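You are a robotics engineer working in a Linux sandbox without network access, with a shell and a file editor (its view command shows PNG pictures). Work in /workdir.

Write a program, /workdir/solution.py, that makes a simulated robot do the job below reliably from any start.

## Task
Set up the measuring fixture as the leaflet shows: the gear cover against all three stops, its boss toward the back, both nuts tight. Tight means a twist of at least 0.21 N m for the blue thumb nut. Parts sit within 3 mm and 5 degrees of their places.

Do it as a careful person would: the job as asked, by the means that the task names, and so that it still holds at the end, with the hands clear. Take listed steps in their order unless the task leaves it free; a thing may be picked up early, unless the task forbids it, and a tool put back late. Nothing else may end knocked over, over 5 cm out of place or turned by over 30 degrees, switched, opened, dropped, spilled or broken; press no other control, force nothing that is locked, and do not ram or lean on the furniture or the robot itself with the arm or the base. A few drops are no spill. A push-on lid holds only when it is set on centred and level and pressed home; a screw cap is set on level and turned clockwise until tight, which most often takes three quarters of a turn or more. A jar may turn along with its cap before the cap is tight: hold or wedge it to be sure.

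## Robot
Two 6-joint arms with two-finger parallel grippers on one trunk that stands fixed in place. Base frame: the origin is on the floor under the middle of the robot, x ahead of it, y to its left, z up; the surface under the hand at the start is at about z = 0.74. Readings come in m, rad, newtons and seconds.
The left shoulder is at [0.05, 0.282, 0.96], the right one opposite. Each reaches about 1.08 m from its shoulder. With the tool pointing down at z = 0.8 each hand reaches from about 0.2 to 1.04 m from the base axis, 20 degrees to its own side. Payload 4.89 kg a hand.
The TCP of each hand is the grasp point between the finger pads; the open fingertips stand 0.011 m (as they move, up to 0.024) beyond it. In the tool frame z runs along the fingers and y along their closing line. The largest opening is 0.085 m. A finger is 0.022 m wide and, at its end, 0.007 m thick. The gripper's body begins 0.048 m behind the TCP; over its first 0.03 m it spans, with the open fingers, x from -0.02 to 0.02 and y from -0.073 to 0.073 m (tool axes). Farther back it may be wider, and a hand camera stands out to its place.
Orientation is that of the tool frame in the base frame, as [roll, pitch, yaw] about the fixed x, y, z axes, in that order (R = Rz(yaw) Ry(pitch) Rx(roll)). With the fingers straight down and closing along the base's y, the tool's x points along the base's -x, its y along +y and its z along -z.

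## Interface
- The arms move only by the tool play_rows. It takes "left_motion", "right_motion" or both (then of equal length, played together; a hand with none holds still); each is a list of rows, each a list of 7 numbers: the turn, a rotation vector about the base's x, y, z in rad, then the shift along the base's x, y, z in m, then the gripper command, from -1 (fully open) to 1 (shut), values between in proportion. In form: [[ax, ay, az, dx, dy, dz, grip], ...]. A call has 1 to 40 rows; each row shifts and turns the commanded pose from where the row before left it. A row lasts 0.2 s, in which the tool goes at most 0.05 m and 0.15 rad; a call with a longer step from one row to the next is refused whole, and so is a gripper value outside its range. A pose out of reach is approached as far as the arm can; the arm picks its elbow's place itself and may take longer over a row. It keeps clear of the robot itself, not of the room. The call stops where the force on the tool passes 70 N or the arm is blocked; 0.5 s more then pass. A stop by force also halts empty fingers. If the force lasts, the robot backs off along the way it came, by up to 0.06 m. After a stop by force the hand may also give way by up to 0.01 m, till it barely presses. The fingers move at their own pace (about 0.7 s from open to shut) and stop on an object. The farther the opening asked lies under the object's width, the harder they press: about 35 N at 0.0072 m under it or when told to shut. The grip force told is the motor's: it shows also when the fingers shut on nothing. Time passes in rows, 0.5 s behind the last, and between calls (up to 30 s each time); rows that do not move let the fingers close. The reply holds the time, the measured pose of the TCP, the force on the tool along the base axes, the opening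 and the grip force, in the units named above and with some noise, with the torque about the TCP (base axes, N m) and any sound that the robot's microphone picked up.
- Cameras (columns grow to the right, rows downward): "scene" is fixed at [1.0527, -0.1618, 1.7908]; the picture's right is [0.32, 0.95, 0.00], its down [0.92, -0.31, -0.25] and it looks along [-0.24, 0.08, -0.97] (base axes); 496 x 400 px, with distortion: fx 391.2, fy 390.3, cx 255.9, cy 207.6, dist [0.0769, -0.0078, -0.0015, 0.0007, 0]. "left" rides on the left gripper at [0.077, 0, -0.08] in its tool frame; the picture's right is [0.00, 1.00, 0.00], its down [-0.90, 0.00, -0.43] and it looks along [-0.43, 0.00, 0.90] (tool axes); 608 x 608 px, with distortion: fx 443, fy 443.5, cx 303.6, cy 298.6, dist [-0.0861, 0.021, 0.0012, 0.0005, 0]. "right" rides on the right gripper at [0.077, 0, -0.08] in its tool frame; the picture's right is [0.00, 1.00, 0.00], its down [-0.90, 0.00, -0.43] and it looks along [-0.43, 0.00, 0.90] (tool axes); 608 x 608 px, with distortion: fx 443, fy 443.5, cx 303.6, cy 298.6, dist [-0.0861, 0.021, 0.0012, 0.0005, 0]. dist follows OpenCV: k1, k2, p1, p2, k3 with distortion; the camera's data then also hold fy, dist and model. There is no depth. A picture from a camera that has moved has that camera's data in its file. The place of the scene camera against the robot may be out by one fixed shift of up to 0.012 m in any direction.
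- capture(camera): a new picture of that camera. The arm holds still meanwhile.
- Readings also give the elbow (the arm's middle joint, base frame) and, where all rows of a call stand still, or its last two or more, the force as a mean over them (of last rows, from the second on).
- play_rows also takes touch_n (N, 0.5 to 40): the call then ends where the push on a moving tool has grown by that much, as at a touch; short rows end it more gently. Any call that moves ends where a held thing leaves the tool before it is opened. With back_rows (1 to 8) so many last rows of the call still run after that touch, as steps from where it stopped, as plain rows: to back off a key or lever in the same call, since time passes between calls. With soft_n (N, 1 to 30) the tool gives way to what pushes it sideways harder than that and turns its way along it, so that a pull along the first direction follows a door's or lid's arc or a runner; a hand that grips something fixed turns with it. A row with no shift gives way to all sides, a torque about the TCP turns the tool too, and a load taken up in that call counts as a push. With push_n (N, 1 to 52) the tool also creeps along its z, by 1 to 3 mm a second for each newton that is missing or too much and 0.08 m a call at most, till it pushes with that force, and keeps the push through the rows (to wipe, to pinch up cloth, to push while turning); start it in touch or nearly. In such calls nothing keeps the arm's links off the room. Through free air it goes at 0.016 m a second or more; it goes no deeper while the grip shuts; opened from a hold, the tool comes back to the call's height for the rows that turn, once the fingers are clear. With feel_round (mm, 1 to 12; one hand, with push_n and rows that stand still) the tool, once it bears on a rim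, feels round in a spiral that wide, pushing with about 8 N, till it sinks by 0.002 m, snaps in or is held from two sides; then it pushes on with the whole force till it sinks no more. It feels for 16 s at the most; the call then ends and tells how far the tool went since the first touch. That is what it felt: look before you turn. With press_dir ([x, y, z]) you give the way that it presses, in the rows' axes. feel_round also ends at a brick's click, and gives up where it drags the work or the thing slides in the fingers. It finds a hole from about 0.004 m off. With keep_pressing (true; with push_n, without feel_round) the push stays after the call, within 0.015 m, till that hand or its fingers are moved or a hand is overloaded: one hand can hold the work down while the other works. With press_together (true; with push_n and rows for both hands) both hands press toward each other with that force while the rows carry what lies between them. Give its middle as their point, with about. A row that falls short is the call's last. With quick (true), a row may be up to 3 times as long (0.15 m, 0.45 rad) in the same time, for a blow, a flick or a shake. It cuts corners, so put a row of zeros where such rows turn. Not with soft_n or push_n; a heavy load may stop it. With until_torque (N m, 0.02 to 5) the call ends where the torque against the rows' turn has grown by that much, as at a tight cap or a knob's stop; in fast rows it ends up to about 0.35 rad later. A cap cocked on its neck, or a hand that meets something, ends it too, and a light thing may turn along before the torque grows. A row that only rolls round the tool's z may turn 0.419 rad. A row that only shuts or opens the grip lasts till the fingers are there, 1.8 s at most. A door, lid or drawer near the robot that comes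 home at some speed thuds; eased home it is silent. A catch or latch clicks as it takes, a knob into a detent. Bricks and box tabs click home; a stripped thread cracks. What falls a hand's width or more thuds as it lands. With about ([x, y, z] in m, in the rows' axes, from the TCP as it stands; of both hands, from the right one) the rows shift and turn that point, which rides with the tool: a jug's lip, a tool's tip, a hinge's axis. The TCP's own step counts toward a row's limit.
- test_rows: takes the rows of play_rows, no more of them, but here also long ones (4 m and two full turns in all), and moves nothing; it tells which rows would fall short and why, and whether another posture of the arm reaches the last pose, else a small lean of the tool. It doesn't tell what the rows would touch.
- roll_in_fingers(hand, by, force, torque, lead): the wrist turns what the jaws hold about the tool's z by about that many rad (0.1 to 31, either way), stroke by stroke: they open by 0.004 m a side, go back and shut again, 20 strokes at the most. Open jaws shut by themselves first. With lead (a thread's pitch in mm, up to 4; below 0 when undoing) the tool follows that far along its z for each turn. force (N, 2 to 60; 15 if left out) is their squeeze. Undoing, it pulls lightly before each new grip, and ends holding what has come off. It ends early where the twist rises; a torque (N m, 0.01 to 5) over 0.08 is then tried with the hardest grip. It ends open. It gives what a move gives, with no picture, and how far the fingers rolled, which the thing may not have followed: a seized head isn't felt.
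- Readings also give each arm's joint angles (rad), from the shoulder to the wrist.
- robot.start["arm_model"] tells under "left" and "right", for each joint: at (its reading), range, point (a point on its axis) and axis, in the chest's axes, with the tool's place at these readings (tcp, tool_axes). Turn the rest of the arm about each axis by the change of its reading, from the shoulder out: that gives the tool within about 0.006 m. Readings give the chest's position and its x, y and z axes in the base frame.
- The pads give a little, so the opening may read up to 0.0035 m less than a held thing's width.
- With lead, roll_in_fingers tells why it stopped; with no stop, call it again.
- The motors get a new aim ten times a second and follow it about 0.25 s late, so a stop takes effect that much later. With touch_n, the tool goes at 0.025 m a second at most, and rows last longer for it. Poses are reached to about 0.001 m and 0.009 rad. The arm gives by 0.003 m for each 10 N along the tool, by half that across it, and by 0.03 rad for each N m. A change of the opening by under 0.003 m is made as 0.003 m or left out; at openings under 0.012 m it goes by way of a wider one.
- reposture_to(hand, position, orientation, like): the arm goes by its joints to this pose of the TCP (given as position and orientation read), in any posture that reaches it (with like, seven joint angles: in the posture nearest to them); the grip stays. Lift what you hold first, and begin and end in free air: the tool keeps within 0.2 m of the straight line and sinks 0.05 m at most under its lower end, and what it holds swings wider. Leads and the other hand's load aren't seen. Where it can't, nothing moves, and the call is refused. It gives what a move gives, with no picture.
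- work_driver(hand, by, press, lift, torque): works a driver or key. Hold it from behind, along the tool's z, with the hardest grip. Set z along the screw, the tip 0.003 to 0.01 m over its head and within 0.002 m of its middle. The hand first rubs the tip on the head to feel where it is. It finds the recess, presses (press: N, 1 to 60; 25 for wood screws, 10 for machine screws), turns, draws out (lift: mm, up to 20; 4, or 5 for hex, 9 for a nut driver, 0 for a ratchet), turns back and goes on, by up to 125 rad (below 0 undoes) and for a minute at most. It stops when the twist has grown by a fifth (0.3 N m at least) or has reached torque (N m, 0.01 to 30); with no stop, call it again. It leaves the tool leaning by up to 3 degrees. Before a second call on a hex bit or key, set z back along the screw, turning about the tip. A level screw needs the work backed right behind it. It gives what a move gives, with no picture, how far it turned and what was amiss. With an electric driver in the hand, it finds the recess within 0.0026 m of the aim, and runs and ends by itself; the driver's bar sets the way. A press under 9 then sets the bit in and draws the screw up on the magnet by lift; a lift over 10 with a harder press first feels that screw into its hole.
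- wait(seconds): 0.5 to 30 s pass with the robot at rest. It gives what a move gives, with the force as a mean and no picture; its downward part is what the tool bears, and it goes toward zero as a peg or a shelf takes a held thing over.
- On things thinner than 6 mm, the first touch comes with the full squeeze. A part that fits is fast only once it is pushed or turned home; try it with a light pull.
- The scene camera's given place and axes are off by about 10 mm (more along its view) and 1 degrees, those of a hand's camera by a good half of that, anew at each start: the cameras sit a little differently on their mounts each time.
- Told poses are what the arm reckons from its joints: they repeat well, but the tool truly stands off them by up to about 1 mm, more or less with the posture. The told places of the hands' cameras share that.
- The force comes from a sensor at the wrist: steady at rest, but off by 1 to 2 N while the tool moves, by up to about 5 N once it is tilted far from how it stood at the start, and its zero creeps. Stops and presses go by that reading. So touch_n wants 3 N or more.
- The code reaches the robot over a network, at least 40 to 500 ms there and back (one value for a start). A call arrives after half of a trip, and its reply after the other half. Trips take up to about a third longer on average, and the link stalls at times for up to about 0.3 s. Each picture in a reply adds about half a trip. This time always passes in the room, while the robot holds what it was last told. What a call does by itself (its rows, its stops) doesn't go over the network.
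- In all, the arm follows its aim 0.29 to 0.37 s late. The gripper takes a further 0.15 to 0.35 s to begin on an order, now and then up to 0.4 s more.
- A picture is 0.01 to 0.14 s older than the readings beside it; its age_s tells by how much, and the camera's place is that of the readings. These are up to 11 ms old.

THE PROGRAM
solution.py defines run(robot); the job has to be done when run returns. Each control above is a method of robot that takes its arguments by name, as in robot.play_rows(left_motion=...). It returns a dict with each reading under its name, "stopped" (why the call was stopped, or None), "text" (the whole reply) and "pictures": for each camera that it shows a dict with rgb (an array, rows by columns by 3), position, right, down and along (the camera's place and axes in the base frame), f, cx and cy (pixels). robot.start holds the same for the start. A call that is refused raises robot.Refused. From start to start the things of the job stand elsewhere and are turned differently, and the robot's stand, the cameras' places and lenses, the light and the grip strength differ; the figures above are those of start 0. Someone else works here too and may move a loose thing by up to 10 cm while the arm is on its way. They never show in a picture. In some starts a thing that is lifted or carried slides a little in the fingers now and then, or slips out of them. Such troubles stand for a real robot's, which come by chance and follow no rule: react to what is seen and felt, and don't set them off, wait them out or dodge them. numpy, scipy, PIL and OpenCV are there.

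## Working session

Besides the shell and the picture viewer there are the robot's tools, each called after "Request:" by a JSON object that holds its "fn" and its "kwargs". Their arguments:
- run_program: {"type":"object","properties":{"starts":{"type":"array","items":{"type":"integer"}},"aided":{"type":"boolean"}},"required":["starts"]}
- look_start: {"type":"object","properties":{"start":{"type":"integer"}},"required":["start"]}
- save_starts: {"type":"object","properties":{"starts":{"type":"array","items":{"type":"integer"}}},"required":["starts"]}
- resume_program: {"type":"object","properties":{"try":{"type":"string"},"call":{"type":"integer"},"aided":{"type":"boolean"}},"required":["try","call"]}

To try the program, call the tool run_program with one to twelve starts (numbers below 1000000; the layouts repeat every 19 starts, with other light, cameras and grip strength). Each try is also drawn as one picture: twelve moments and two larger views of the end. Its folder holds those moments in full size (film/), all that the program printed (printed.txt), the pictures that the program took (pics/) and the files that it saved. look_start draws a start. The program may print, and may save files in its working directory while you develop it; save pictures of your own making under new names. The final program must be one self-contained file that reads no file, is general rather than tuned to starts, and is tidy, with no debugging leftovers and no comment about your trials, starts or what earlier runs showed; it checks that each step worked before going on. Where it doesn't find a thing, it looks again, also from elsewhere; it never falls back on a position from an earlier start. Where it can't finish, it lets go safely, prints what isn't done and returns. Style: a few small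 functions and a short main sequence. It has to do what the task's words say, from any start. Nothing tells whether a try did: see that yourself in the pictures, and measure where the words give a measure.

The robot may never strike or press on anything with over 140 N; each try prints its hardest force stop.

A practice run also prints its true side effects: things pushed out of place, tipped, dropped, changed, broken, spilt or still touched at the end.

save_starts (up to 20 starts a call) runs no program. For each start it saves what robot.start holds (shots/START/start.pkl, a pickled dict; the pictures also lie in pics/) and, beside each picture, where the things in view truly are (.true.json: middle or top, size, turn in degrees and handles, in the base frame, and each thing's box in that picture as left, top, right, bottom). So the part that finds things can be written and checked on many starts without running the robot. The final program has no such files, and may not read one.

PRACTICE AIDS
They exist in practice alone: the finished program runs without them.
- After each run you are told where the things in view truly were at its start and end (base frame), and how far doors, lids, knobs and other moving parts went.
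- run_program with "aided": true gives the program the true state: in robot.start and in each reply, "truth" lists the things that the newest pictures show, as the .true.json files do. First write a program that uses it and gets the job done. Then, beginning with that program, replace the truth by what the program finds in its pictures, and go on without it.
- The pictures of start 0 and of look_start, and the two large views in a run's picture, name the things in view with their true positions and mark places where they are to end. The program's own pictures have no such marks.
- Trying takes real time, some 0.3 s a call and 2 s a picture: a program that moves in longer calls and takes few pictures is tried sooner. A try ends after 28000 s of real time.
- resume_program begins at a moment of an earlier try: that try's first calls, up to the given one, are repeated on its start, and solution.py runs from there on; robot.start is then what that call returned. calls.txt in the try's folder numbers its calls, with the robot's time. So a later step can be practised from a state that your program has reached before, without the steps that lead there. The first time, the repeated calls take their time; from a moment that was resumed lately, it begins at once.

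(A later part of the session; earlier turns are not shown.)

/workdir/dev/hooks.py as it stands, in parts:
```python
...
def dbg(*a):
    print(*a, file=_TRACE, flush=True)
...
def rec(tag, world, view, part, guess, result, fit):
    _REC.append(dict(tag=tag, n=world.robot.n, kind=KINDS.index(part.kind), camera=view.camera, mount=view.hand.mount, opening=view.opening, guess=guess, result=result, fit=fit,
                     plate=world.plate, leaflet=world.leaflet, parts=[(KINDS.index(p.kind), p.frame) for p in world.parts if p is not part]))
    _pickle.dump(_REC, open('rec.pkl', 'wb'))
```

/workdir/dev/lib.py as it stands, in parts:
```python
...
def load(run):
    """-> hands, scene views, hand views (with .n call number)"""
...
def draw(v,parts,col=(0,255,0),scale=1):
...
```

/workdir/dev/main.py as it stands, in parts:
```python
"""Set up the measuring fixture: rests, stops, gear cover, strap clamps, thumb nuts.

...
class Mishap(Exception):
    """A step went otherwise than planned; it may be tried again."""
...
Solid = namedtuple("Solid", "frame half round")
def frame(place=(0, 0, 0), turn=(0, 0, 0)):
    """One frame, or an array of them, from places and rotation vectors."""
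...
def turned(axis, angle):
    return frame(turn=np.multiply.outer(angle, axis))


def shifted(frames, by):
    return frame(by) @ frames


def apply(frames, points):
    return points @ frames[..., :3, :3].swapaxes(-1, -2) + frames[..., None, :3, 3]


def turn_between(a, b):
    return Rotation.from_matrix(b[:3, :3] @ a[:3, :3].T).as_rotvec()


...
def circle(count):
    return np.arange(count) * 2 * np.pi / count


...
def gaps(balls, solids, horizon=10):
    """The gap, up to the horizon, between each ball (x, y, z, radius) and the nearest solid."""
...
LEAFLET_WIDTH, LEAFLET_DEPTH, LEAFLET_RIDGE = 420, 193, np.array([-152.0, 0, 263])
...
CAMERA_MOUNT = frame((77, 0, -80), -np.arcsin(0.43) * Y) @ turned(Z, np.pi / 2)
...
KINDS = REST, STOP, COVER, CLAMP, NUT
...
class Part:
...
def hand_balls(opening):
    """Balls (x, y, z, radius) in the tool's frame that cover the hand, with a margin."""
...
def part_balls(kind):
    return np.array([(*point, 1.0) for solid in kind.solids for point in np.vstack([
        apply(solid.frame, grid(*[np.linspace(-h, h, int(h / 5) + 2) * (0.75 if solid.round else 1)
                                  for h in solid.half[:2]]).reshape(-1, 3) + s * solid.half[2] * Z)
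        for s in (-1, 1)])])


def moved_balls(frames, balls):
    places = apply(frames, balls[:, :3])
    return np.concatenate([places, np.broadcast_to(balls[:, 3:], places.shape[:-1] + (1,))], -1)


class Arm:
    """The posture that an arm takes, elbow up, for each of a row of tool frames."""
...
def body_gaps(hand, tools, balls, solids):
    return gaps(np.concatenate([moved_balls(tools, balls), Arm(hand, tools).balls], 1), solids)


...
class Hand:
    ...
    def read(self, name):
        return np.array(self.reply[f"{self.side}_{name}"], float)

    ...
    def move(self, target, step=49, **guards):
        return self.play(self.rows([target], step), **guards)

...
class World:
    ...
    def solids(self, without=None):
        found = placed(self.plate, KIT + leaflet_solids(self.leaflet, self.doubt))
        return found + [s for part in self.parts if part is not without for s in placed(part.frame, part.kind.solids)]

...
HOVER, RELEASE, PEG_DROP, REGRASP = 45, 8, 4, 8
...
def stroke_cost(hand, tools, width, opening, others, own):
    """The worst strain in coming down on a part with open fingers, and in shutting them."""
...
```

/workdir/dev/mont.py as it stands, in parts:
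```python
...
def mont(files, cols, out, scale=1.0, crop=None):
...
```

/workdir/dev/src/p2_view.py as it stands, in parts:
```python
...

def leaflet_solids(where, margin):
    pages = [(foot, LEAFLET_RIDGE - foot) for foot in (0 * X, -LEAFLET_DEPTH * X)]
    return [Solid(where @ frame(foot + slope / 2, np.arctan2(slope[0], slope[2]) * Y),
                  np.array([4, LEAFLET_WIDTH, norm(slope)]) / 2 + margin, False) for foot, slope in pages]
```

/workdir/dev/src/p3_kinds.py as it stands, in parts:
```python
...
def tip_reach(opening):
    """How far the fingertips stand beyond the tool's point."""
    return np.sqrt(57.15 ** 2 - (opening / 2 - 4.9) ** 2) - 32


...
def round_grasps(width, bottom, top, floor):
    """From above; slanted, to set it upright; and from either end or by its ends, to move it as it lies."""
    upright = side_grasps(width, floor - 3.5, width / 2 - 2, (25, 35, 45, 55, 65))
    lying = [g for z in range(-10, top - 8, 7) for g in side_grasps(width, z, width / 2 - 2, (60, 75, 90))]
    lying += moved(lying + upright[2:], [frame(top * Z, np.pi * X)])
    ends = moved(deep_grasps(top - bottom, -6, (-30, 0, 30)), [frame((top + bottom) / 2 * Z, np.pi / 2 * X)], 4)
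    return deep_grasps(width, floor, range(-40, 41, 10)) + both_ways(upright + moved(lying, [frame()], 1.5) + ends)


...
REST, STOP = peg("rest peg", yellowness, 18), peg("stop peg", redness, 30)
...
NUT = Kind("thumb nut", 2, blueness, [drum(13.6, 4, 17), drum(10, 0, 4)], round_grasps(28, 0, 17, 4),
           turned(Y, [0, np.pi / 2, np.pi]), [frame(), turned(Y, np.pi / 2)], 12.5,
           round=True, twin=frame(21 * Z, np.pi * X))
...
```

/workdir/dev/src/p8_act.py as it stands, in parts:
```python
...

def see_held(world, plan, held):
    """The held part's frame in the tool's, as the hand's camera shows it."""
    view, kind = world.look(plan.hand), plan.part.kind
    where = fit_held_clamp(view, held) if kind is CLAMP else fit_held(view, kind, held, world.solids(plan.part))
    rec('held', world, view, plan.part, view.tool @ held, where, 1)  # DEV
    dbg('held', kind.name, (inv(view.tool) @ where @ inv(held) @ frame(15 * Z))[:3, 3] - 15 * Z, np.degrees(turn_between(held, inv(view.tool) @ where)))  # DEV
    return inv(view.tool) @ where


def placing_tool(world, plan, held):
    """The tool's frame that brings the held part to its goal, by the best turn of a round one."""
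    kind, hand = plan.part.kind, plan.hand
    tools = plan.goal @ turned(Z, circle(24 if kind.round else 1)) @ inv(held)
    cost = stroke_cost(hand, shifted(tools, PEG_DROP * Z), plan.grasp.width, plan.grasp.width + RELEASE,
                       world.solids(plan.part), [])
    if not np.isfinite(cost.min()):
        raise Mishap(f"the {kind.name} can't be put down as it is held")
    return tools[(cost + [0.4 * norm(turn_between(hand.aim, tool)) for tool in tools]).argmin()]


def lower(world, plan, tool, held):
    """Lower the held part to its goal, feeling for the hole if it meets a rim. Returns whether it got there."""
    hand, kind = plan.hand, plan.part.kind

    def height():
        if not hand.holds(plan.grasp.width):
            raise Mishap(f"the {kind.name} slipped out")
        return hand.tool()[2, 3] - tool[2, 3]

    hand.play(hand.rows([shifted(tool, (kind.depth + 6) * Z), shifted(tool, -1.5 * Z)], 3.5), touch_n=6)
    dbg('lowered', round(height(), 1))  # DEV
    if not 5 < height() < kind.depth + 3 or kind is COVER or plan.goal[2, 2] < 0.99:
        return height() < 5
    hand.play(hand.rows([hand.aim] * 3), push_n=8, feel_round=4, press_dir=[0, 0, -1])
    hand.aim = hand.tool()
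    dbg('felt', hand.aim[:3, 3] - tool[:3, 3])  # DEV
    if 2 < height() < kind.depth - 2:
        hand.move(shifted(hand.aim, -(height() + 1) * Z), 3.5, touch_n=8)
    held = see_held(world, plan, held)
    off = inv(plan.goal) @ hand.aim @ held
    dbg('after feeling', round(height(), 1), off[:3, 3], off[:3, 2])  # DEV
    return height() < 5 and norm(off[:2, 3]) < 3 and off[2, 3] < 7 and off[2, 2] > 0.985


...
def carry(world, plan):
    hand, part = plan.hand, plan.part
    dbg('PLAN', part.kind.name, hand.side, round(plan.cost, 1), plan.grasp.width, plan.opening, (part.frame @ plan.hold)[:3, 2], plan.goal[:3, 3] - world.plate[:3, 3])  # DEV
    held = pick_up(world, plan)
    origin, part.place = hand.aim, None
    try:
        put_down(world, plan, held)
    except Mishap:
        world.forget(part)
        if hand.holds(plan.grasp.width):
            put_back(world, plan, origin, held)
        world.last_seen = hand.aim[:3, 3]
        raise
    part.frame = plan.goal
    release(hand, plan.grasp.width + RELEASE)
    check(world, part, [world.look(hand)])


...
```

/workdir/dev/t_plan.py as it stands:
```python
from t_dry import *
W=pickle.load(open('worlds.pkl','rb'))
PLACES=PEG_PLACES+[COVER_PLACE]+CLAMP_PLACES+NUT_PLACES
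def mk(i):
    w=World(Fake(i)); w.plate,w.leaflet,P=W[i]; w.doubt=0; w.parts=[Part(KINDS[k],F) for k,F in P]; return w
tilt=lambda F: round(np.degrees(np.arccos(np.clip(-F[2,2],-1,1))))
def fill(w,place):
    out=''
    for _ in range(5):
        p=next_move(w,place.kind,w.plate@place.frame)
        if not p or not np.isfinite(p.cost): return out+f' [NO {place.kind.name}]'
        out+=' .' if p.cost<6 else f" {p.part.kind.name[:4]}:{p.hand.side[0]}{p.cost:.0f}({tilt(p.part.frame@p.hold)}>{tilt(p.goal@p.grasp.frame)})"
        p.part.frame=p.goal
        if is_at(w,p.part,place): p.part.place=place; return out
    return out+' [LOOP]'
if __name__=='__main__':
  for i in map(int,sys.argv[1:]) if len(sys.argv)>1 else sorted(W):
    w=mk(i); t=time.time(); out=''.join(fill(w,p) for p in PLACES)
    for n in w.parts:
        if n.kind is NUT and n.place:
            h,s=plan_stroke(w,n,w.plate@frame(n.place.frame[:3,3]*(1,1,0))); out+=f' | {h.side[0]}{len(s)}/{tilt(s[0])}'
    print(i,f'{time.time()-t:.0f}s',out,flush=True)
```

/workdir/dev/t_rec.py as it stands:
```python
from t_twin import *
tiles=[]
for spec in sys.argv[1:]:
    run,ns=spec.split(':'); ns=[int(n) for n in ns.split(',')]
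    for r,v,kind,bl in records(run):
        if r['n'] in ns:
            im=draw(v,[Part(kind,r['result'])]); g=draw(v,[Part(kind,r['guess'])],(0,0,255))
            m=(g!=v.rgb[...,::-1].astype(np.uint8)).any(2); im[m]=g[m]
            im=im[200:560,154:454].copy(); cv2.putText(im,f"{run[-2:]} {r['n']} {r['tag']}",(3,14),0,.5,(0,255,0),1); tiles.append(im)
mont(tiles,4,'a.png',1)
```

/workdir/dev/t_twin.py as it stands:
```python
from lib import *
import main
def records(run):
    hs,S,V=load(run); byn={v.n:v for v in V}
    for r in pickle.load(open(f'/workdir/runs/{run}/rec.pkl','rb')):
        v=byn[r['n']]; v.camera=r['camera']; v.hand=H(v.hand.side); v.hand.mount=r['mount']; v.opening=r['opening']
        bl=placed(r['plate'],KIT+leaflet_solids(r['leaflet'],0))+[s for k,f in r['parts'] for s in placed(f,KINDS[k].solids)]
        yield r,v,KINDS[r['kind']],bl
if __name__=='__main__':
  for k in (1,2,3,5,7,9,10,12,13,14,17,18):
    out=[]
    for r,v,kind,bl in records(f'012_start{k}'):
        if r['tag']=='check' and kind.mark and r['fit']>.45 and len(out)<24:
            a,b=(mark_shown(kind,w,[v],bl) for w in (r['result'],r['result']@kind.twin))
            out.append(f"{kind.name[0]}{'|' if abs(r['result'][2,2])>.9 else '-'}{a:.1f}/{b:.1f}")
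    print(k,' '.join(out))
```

View /workdir/dev/a.png

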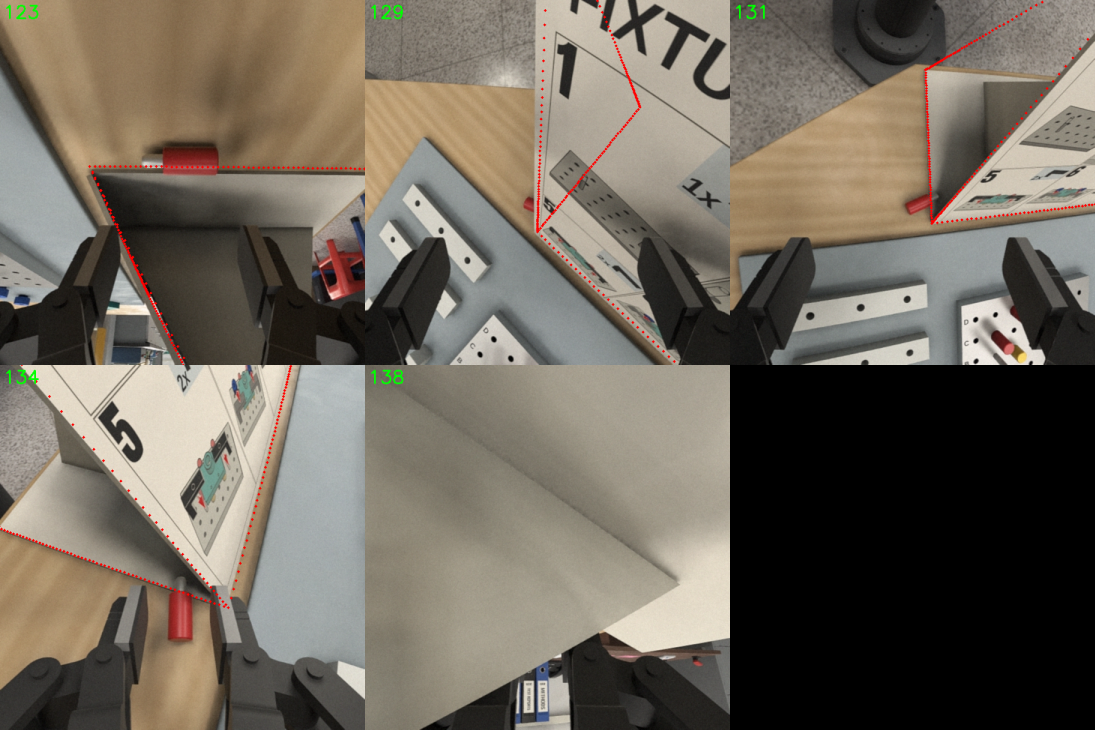

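```bash
cd /workdir && f(){ grep -v "^#" runs/016_start$1/trace.txt | awk '/PLAN strap/{f=1} /PLAN thumb/{f=0} f' | grep -v "^check" | sed 's/strap clamp //; s/  */ /g' | cut -c1-95; }; f 46 | head -44; echo; f 58 | grep -B3 "can't"
```

```text
PLAN right 5.9 22 36 [ 0.02 -0. -1. ] [ 15.01 -60. 0. ]
held [-0.25 -1.1 0.4 ] [ 0. 1. -0.]
lowered 10.6
felt [-0.71 0.47 0.53]
held [-0. -0. -0.15] [ 0. 0.64 -0. ]
after feeling 0.6 [0.92 0.35 0.9 ] [-0.01 -0. 1. ]
PLAN right 4.8 22 36 [-0.04 0.26 -0.97] [14.99 60. 0. ]
MISHAP the fingers did not get hold of a strap clamp
found [ 22.12 -204.34 -5.42] [ 0.88 0.47 -0. ] 0.89 2 -0.4
PLAN right 41.2 10 40 [ 0.42 -0.49 -0.76] [120. 40.02 22. ]
held [ 0.75 -1.25 0.4 ] [-0. -0.64 -0. ]
MISHAP the can't be put down as it is held
found [ 26.1 -205.45 -5.37] [0.76 0.65 0. ] 0.93 2 -0.4
PLAN right 37.2 10 24 [ 0.42 -0.49 -0.77] [120. 40.02 22. ]
held [ 2.15 -1.25 -0.65] [-0. -0.93 -0. ]
MISHAP the can't be put down as it is held
found [ 27.06 -208.9 -4.91] [0.76 0.65 0. ] 0.71 2 0.1
PLAN right 40.5 10 40 [ 0.42 -0.49 -0.77] [120. 40.02 22. ]
held [ 1.05 -0.85 -0.45] [-0. -0. -0.]
MISHAP the can't be put down as it is held
found [ 25.97 -208.58 -5.01] [0.75 0.66 0. ] 0.72 2 -0.0
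PLAN right 38.1 10 24 [ 0.42 -0.49 -0.77] [120. 40.02 22. ]
held [ 1.45 -1.25 0.55] [ 0. -0.93 0. ]
MISHAP the can't be put down as it is held
found [ 25.78 -209.1 -5.32] [0.75 0.66 0. ] 0.91 2 -0.3
PLAN right 35.9 10 24 [ 0.42 -0.48 -0.77] [120. 40.02 22. ]
held [ 0.55 -0.95 -0.05] [-0. -0.14 -0. ]
MISHAP the can't be put down as it is held
found [ 25.07 -210.22 -5. ] [ 0.75 0.66 -0. ] 0.79 2 -0.0
PLAN right 48.4 10 24 [ 0.43 -0.48 -0.77] [120. 40.02 22. ]
held [ 0.75 -0.9 0.3 ] [-0. -0.21 0. ]
MISHAP the can't be put down as it is held
found [ 27.16 -214.36 -5.46] [0.75 0.66 0. ] 0.86 2 -0.5
PLAN right 49.1 10 40 [ 0.42 -0.48 -0.77] [120. 40.02 22. ]
held [ 0.8 -1.25 -0.45] [-0. -0. 0.]
MISHAP the can't be put down as it is held
found [ 26.42 -214.78 -5.35] [0.75 0.66 0. ] 0.88 2 -0.4
PLAN right 50.7 16 24 [ 0. 0. -1.] [-98.03 209.98 -5. ]
MISHAP the fingers did not get hold of a strap clamp
found [ 26.24 -214.8 -4.85] [ 0.75 0.66 -0. ] 0.86 2 0.2
PLAN right 35.2 10 24 [ 0.43 -0.48 -0.77] [120. 40.02 22. ]
held [ 1.3 -0.95 -0.45] [ 0. -0.36 0. ]
MISHAP the can't be put down as it is held
found [ 25.51 -215.92 -5.16] [ 0.74 0.67 -0. ] 0.76 2 -0.2

found [ 115.25 -206.89 -5.87] [ 0.04 -1. 0. ] 0.96 2 -0.9
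PLAN right 77.5 10 40 [ 0.34 0.01 -0.94] [ 132.45 -304.55 -5. ]
held [2.5 0.35 1.2 ] [ 0. -4.44 0. ]
MISHAP the can't be put down as it is held
found [ 106.92 -203.01 -5.69] [ 0.36 -0.93 0. ] 0.97 2 -0.7
PLAN right 81.4 10 40 [ 0.32 0.12 -0.94] [ 132.45 -304.55 -5. ]
held [ 1.9 0.25 -1.3 ] [-0. 9.53 0. ]
MISHAP the can't be put down as it is held
```

```bash
cd /workdir/dev && cat > t_why3.py <<'EOF'
from t_plan import *
for run,L,gx in (('016_start46',8,(120,40.02,22)),('016_start58',1,(132.45,-304.55,-5))):
  R=[r for r in pickle.load(open(f'/workdir/runs/{run}/rec.pkl','rb')) if r['tag']=='held' and r['kind']==3 and norm(r['guess'][:2,3]-r['plate'][:2,3]-gx[:2])<10]
  for r in R[:2]:
    w=mk(L); w.plate,w.leaflet=r['plate'],r['leaflet']; w.parts=[Part(KINDS[k],f) for k,f in r['parts']]
    T=r['camera']@inv(CAMERA_MOUNT@r['mount']); h=w.hands[0]; goal=r['guess'].copy(); goal[2,3]=gx[2]+w.plate[2,3]
    for name in ('guess','result'):
        tool=shifted(goal@inv(inv(T)@r[name]),4*Z); out=[]
        for dz,op in ((0,10),(0,18),(45,18),(10,18),(24,18)):
            t=shifted(tool,dz*Z)[None]; a=Arm(h,t); g=body_gaps(h,t,hand_balls(op),w.solids())[0]
            out.append(f"s{a.spare[0]:.0f} r{a.roll[0]:.2f} g{g.min():.1f}@{g.argmin()}")
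        print(r['n'],name,tool[:3,2],*out,sep=' | ')
EOF
python3 t_why3.py; f(){ grep -v "^#" ../runs/016_start$1/trace.txt | sed 's/  */ /g' | cut -c1-90; }; f 39 | grep -B2 "did not get hold"; grep -h -B3 "did not get hold" ../runs/016_start{39,46}/trace.txt | grep -v MISHAP | awk 'NR%4==1' | cut -c1-160
```

```text
174 | guess | [ 0.77  0.   -0.64] | s157 r-2.95 g10.0@0 | s157 r-2.95 g10.0@0 | s160 r-2.95 g10.0@0 | s158 r-2.95 g10.0@0 | s159 r-2.95 g10.0@0
174 | result | [ 0.77  0.   -0.63] | s159 r-2.95 g10.0@0 | s159 r-2.95 g10.0@0 | s162 r-2.95 g10.0@0 | s160 r-2.95 g10.0@0 | s161 r-2.95 g10.0@0
190 | guess | [ 0.77 -0.   -0.64] | s158 r-2.95 g10.0@0 | s158 r-2.95 g10.0@0 | s160 r-2.95 g10.0@0 | s159 r-2.95 g10.0@0 | s160 r-2.95 g10.0@0
190 | result | [ 0.78 -0.   -0.63] | s160 r-2.95 g7.7@43 | s160 r-2.95 g7.7@43 | s163 r-2.95 g10.0@0 | s161 r-2.95 g10.0@0 | s162 r-2.95 g10.0@0
217 | guess | [ 0.24 -0.24 -0.94] | s12 r0.92 g6.2@8 | s12 r0.92 g6.4@8 | s9 r0.92 g10.0@0 | s11 r0.92 g10.0@0 | s11 r0.92 g10.0@0
217 | result | [ 0.19 -0.19 -0.96] | s2 r0.91 g8.5@8 | s2 r0.91 g8.6@8 | s-1 r0.91 g10.0@0 | s2 r0.91 g10.0@0 | s1 r0.91 g10.0@0
233 | guess | [ 0.24 -0.24 -0.94] | s13 r-2.22 g6.1@0 | s13 r-2.22 g6.2@0 | s10 r-2.22 g10.0@0 | s12 r-2.22 g10.0@0 | s11 r-2.22 g10.0@0
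233 | result | [ 0.13 -0.13 -0.98] | s-6 r-2.24 g5.5@0 | s-6 r-2.24 g5.6@0 | s-10 r-2.24 g10.0@0 | s-6 r-2.24 g10.0@0 | s-8 r-2.24 g10.0@0
PLAN stop peg right 26.5 16 30 [ 0.5 0.01 -0.87] [-120.11 114.9 -8. ]
check stop peg 0.78 1 [-0.37 -1.1 -0.15] [-0. 0.12 0.29]
MISHAP the fingers did not get hold of a stop peg
--
PLAN stop peg right 26.7 16 30 [ 0.49 0.12 -0.87] [-120.11 114.9 -8. ]
check stop peg 0.84 1 [ 0.25 -0.48 -0.1 ] [-0.01 0.07 -0.24]
MISHAP the fingers did not get hold of a stop peg
--
PLAN strap clamp right 89.4 72 85 [ 0.38 0.71 -0.6 ] [ 66.71 -239.46 -16. ]
check strap clamp 0.5 1 [1.63 0.19 0.01] [ 0.01 0.05 -1. ]
MISHAP the fingers did not get hold of a strap clamp
#95 t=187.5 r 1  p [891.1 -88.  778.3] F [-0.5, -2.0, -0.1] [0.22, -0.06, 0.17] w 0.0  
#107 t=207.8 r 1  p [908.4 -85.1 778.4] F [-0.7, -1.5, 0.2] [0.18, -0.06, 0.1] w 0.0  
#224 t=480.5 r 1  p [1054.  -223.9  769.2] F [9.6, 0.5, 6.9] [-0.4, -0.24, -0.77] w 11.2  
#160 t=336.1 r 1  p [ 876.7 -277.7  799.1] F [0.2, 0.3, 1.5] [-0.1, 0.0, 0.02] w 0.0  
#283 t=739.6 r 11 {'touch_n': 6} p [ 823.4 -332.4  787.9] F [-1.1, -0.3, 0.6] [0.04, 0.0, -0.04] w 23.6 stopped in row 11 (right hand): the force on the tool ch
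```

```bash
cd /workdir/dev && rm -rf src_v4 && cp -r src src_v4 && python3 - <<'EOF'
def sub(path, old, new):
    s=open(path).read(); assert s.count(old)==1, (path, old[:60]); open(path,'w').write(s.replace(old,new))
s=open('src/p2_view.py').read(); a=s.index('def leaflet_solids')
s=s[:a]+'''def leaflet_solids(where, margin):
    """The leaflet's stand as a solid wedge, made of slabs that reach inward from its front and its back."""
    solids = []
    for foot, inward in ((0 * X, -X), (-LEAFLET_DEPTH * X, X)):
        slope = LEAFLET_RIDGE - foot
        face = where @ frame(foot, np.arctan2(slope[0], slope[2]) * Y)
        for depth in (0, 30, 90):
            half = np.array([depth + 4, LEAFLET_WIDTH, norm(slope) - 1.25 * depth]) / 2
            solids.append(Solid(face @ frame(inward * depth / 2 + half[2] * Z), half + margin, False))
    return solids
'''
open('src/p2_view.py','w').write(s)
s=open('src/p8_act.py').read(); a=s.index('def placing_tool'); b=s.index('def lower(')
s=s[:a]+'''def placing_tool(world, plan, held):
    """The tool's frame that brings the held part to its goal or, where there is no room for that, close to it."""
    kind, hand, width = plan.part.kind, plan.hand, plan.grasp.width
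    hardly_slid = norm((plan.grasp.frame @ held)[:3, 3]) < 5
    for hold in (inv(held), plan.grasp.frame) if hardly_slid else (inv(held),):
        tools = plan.goal @ turned(Z, circle(24 if kind.round else 1)) @ hold
        cost = np.minimum(*[stroke_cost(hand, shifted(tools, z * Z), width, width + RELEASE, world.solids(plan.part), [])
                            for z in (0, PEG_DROP)])
        if np.isfinite(cost.min()):
            return tools[(cost + [0.4 * norm(turn_between(hand.aim, tool)) for tool in tools]).argmin()]
    raise Mishap(f"the {kind.name} can't be put down as it is held")


'''+s[b:]
open('src/p8_act.py','w').write(s)
sub('src/p8_act.py','''def see_held(''','''def draw_clear(world, plan, held):
    """Draw a part that lies against the leaflet's stand, or partly in it, out sideways before it is lifted."""
    hand, stand = plan.hand, world.plate @ world.leaflet
    outward = stand[:3, 1] * np.sign(stand[:3, 1] @ (plan.part.middle - stand[:3, 3]))
    for _ in range(4):
        if gaps(moved_balls(hand.aim @ held, part_balls(plan.part.kind)), leaflet_solids(stand, 0)).min() < 5:
            dbg('draw clear')  # DEV
            hand.move(shifted(hand.aim, 15 * outward + Z), 5, touch_n=6)


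def see_held(''')
sub('src/p8_act.py','''    origin, part.place = hand.aim, None
''','''    draw_clear(world, plan, held)
    origin, part.place = hand.aim, None
''')
EOF
cat > t_wedge.py <<'EOF'
from lib import *
S=leaflet_solids(frame(),0); P=np.array([(x,0,z,0.) for z in range(280,-1,-20) for x in range(-220,21,5)])
print('\n'.join(''.join('#' if g<=0 else '.' for g in row) for row in gaps(P,S).reshape(15,-1)))
EOF
python3 t_wedge.py; awk '/^#92 /{f=1} /^#97 /{f=0} f' ../runs/016_start39/trace.txt | sed 's/ F \(\[[^]]*\]\) \[[^]]*\]/ F\1/' | cut -c1-130; cat > t_g.py <<'EOF'
from t_twin import *
tiles=[]
for r,v,kind,bl in records('016_start39'):
    if r['n'] in (93,105):
        im=draw(v,[Part(kind,r['result'])]); tiles.append(im[150:500,154:454].copy()); print(r['n'],r['result'][:3,3],r['result'][:3,2])
mont(tiles,2,'a.png',1)
EOF
python3 t_g.py
```

```text
.................................................
..............#..................................
.............#..#................................
............########.............................
............##########...........................
...........#############.........................
..........#######..#######.......................
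..........###################....................
.........######################..................
.........########################................
........############################.............
.......###############################...........
.......#################################.........
......#####################################......
......#######################################....
#92 t=182.8 r 17  p [890.8 -88.6 823.6] F[-0.4, -1.8, -0.2] w 29.5  
#93 capture right
check stop peg 0.78 1 [-0.37 -1.1  -0.15] [-0.    0.12  0.29]
#94 t=185.9 r 11 {'touch_n': 6} p [891.1 -87.9 778.7] F[-1.3, -1.4, -0.1] w 29.5  
#95 t=187.5 r 1  p [891.1 -88.  778.3] F[-0.5, -2.0, -0.1] w 0.0  
#96 t=189.0 r 1  p [891.1 -87.9 778.6] F[-0.6, -1.8, -0.1] w 30.1  
93 [901.26 -88.55 757.02] [ 1.    0.02 -0.  ]
105 [918.61 -83.14 757.07] [ 0.97  0.23 -0.  ]
```

View /workdir/dev/a.png

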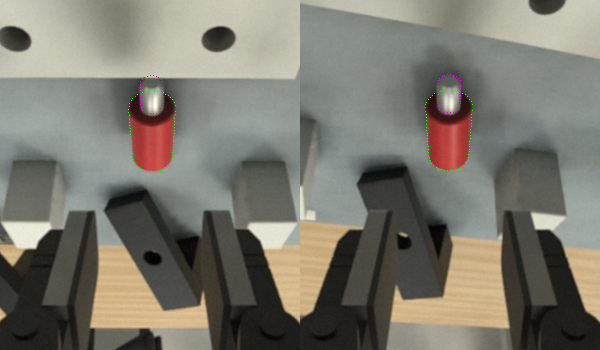

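```bash
cd /workdir/dev && cat > t_ov.py <<'EOF'
from lib import *
import collections
for kind,(a,b) in ((REST,(0,18)),(STOP,(0,30)),(NUT,(4,17))):
    P=np.outer(np.arange(a+.25,b,.5),Z); C=collections.Counter()
    for g in kind.grasps:
        if g.cost>=4: continue
        L=apply(inv(g.frame),P); tip=tip_reach(g.width)
        C[(float(((abs(L[:,0])<11)&(L[:,2]<tip)&(L[:,2]>tip-37)).sum()/2),round(float(g.cost),1))]+=1
    print(kind.name,len(kind.grasps),sorted(C.items())[:6])
EOF
python3 t_ov.py; sed -i 's/for z in range(-10, top - 8, 7)/for z in range(-10, top - 11, 6)/' src/p3_kinds.py; python3 t_ov.py
```

```text
rest peg 67 [((5.5, 3.5), 4), ((9.0, 2.0), 4), ((9.0, 3.5), 4), ((10.0, 2.0), 2), ((11.0, 0.3), 2), ((11.0, 0.4), 2)]
stop peg 91 [((3.5, 3.5), 4), ((9.0, 2.0), 4), ((9.0, 3.5), 4), ((10.0, 2.0), 2), ((10.5, 3.5), 4), ((11.0, 0.3), 2)]
thumb nut 67 [((7.5, 3.5), 2), ((8.0, 3.5), 2), ((8.5, 3.5), 2), ((9.0, 0.3), 2), ((9.0, 0.4), 2), ((9.0, 3.5), 4)]
rest peg 67 [((7.5, 3.5), 4), ((9.0, 2.0), 4), ((9.0, 3.5), 4), ((10.0, 2.0), 2), ((11.0, 0.3), 2), ((11.0, 0.4), 2)]
stop peg 91 [((7.5, 3.5), 4), ((9.0, 2.0), 4), ((9.0, 3.5), 4), ((10.0, 2.0), 2), ((11.0, 0.3), 2), ((11.0, 0.4), 2)]
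thumb nut 67 [((8.0, 3.5), 2), ((9.0, 0.3), 2), ((9.0, 0.4), 2), ((9.0, 3.5), 2), ((9.5, 3.5), 2), ((10.0, 0.2), 2)]
```

```bash
cd /workdir/dev && export OMP_NUM_THREADS=1; (timeout 500 python3 t_plan.py 0 1 2 3 4 5 6 > a.txt &  timeout 500 python3 t_plan.py 7 8 11 12 15 16 17 > b.txt; wait); cat a.txt b.txt | sed 's/stra:/c/g; s/stop:/s/g; s/rest:/r/g; s/ \././g' | cut -c1-150; f(){ grep -v "^#" ../runs/016_start$1/trace.txt | sed 's/  */ /g' | cut -c1-80; }; f 38 | grep -B4 -A1 "MISHAP\|RESTART"; echo; f 69 | grep -B15 -A1 "does not go"
```

```text
0 3s ........... | l54/0 | r54/0
1 30s .... sr6(37>25) sr26(30>30) sl9(45>45). cr22(28>28) cr6(2>30) cr21(28>28)... | l24/16 | l54/0
2 12s .... sr8(45>45) sr8(45>45). cr6(2>30) cr20(14>17)... | r54/0 | r54/0
3 12s .. rr12(55>35).... cr7(0>0) cr38(40>50) cr7(45>45).. | l53/0 | l54/0
4 12s ........ cr22(9>17)... | r54/0 | l54/0
5 19s .. rr29(41>30) rr9(55>35). sr9(45>45) sr27(15>15) sl9(45>45).. cr22(9>17)... | r54/0 | r53/0
6 3s ....... cr7(9>45) cr6(14>15).. | l54/0 | r54/0
7 24s .... sr26(25>25) sl9(45>45) sr27(30>30) sr9(45>45).. cr22(9>17)... | l54/0 | r54/0
8 3s ........... | r54/0 | l54/0
11 3s ........ cl7(42>15).. | r54/0 | l54/0
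12 45s ....... cr42(50>47) cr6(2>30) cr64(40>40) cr39(45>45) cr19(30>2)... | l24/16 | l54/0
15 23s ........ cr46(20>20) cr25(45>45) cr7(15>15).. | l54/0 | r54/0
16 6s ..... sr26(25>25) sr9(45>45). cr6(13>15)... | l54/0 | r54/0
17 29s .... sr8(45>45) sr27(25>25) sl9(35>55). cr15(24>45) cr30(27>17)... | l22/24 | l53/0
lowered 1.3
check rest peg 0.89 1 [ 0.04 -0.22 0.02] [0.06 0. 0.01]
PLAN rest peg right 3.0 16 30 [-0. -0. -1.] [-15. -0. 0.]
check rest peg 0.0 1 [0. 0. 0.] [0. 0. 0.]
MISHAP a rest peg is not where it was
found rest peg [ -73.13 -394.87 -15.25] [-0.89 -0.45 0. ] 0.91 2 0.8
--
check stop peg 0.97 2 [-0. 0.06 -0.05] [ 0.06 -0.01 -0.03]
check rest peg 0.99 2 [-0.1 -0.05 0.04] [-0.06 0.26 0.17]
check rest peg 0.91 2 [-0.06 0.06 0.05] [0.11 0.29 0.1 ]
check rest peg 0.35 2 [-1.55 1.96 -0.88] [ 0.63 -1.23 -0.15]
RESTART a rest peg is not where it was
found rest peg [-19.1 3.99 8.25] [ 0.71 -0.71 -0. ] 0.91 2 0.2

held rest peg [-0.12 0.37 0.04] [ 0. 0.03 -0. ]
lowered 13.5
felt [-1.85 -1.66 13.18]
held rest peg [-0.11 -0.25 0.06] [ 0.01 0.02 -0.02]
after feeling 13.2 [-1.77 -1.9 13.21] [-0.01 -0. 1. ]
held rest peg [-0.14 -0.1 0.04] [ 0.01 0.03 -0.01]
lowered 13.5
felt [ 2.31 -6.44 13.38]
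held rest peg [-0.2 -0.23 -0.01] [ 0.01 0. -0.01]
after feeling 13.3 [ 2.71 -6.58 13.47] [-0.01 0. 1. ]
held rest peg [-0.24 -0.18 0. ] [ 0.01 0.02 -0.02]
lowered 12.8
felt [-3.57 -1.88 6.33]
held rest peg [-0.08 -0.04 0.04] [-0. 0.02 0.01]
after feeling 6.6 [-3.98 -1.61 6.53] [ 0.01 -0.01 1. ]
MISHAP the rest peg does not go into its place
found rest peg [-189.83 -247.66 -18.68] [-1. 0.05 0. ] 0.55 4 -2.7
```

```bash
cd /workdir/dev && g(){ sed 's/  */ /g' ../runs/016_start$1/trace.txt | awk '/^#.*capture/{n=$1} !/^#/{print n, $0}' | cut -c1-90; }; g 38 | grep -A11 "394.87" | grep -v "^$"; g 69 | grep -B18 "does not go" | head -4; g 69 | grep -A8 "does not go" | tail -7
```

```text
#63 found rest peg [ -73.13 -394.87 -15.25] [-0.89 -0.45 0. ] 0.91 2 0.8
#63 PLAN rest peg right 10.7 16 30 [ 0.63 0.32 -0.71] [-15. -0. 0.]
#66 check rest peg 0.97 1 [ 1.05 -0.74 -0.07] [-0.02 0.05 -0.2 ]
#70 held rest peg [-1.67 -0.46 5.82] [ 0.03 15.48 -0.29]
#72 held rest peg [-0.2 0.23 0.04] [ 0. 0.01 -0. ]
#72 lowered 8.3
#72 felt [-2.39 0.6 2.03]
#76 held rest peg [-1.22 -0.23 -0.12] [-0.02 0.15 -0.03]
#76 after feeling 1.2 [-2.13 1.93 0.84] [-0.01 0.01 1. ]
#79 check rest peg 0.43 1 [-1.47 0.91 -0.01] [-0.01 -0.01 -0.04]
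#79 PLAN stop peg right 2.9 16 30 [-0. -0. -1.] [-14.99 -60. 0. ]
#82 check stop peg 0.98 1 [-0.24 -0.09 -0.04] [-0. 0.07 0.23]
#43 PLAN rest peg left 3.3 16 30 [ 0.02 -0.17 -0.98] [15.06 29.97 0. ]
#46 check rest peg 0.98 1 [ 2.17 -1.28 0. ] [ 0. -0.02 0.08]
#50 held rest peg [ 0.23 1.24 -2.12] [-0.03 13.52 0.18]
#52 held rest peg [-0.12 0.37 0.04] [ 0. 0.03 -0. ]
#82 PLAN rest peg right 5.5 16 30 [-0.47 0.44 -0.77] [15.06 29.97 0. ]
#86 check rest peg 0.42 1 [-0.4 0.46 -0.02] [-0. 0. 0.01]
#90 held rest peg [ 1.16 -0.04 0.13] [ 0.01 -0.04 0.03]
#90 lowered 0.1
#94 check rest peg 0.79 1 [ 0.35 -0.11 -0.03] [-0.07 0.08 0.03]
#94 PLAN rest peg right 10.0 16 30 [ 0.71 -0.04 -0.71] [-15. 0.03 0. ]
#97 check rest peg 0.97 1 [0.48 0.32 0.11] [-0. -0.04 2.06]
```

```bash
cd /workdir/dev && sed -i 's/im=im\[200:560,154:454\]/im=im[230:480,204:404]/; s/mont(tiles,4/mont(tiles,6/' t_rec.py && python3 t_rec.py 016_start38:70,76,79 016_start69:46,50,52
```

```text
(no output)
```

View /workdir/dev/a.png

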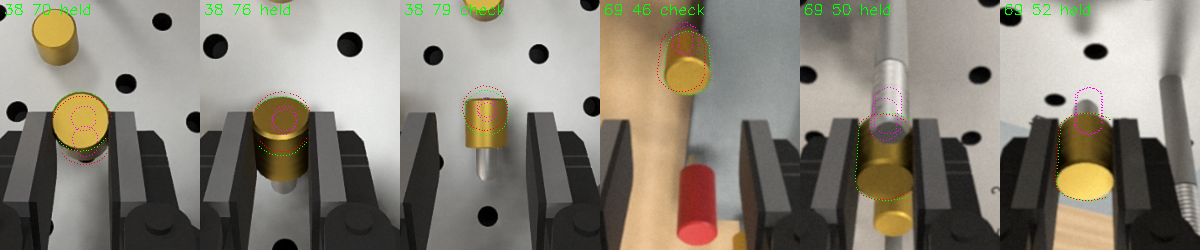

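```bash
cd /workdir/dev && cat ../runs/01[456]_start*/trace.txt | grep -v "^#" | grep -A1 "^lowered\|^after feeling" | grep "^check" | awk '{print $4, $2}' | sort -n | awk '{if($1>0.2&&$1<0.68) printf "%s:%s ", $1, substr($2,1,4); n++} END{print "\n" n}'
```

```text
0.43:rest 0.53:gear 0.54:stra 0.56:stra 0.58:stra 0.61:stra 0.61:stra 0.62:stra 0.62:stra 0.63:stra 0.64:stra 0.64:stra 
447
```

```bash
cd /workdir && ls dev dev/src runs | head -120 && wc -l dev/src/*.py
```

```text
dev:
a.png
a.txt
b.png
b.txt
base.py
build.py
c.png
cal0.py
cal1.py
cal_cam.pkl
cal_tcp.pkl
col.py
exp_full.py
exp_nut.py
exp_survey.py
held.pkl
hooks.py
lib.py
lint.py
m1.py
m2.py
m3.py
main.py
meas.py
mont.py
newfit.pkl
src
src_v1
src_v2
src_v3
src_v4
t0.png
t1.png
t_cal.py
t_clamp.py
t_clamp2.py
t_cr.py
t_cr2.py
t_dry.py
t_g.py
t_gap.py
t_gap2.py
t_held.py
t_held0.py
t_hv.py
t_leaf.py
t_lf.py
t_lf2.py
t_mc.py
t_ov.py
t_pics.py
t_plan.py
t_plan2.py
t_rec.py
t_roll.py
t_scene.py
t_scene2.py
t_see.py
t_set.py
t_show.py
t_sum.py
t_tw.py
t_twin.py
t_wedge.py
t_why.py
t_why2.py
t_why3.py
worlds.pkl

dev/src:
p1_base.py
p2_view.py
p3_kinds.py
p4_see.py
p5_arm.py
p6_world.py
p7_plan.py
p8_act.py
p9_main.py

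runs:
002_start3
003_start0
004_start0
005_start0
006_start0
007_start0
008_start0
009_start0
009_start1
009_start12
009_start3
010_start11
010_start15
010_start16
010_start17
010_start2
010_start4
010_start5
010_start6
010_start7
010_start8
011_start0
011_start8
012_start1
012_start10
012_start12
012_start13
012_start14
012_start17
012_start18
012_start2
012_start3
012_start5
012_start7
012_start9
013_start1
013_start11
013_start12
  140 dev/src/p1_base.py
  166 dev/src/p2_view.py
  155 dev/src/p3_kinds.py
  232 dev/src/p4_see.py
  184 dev/src/p5_arm.py
  184 dev/src/p6_world.py
  131 dev/src/p7_plan.py
  251 dev/src/p8_act.py
  147 dev/src/p9_main.py
 1590 total
```

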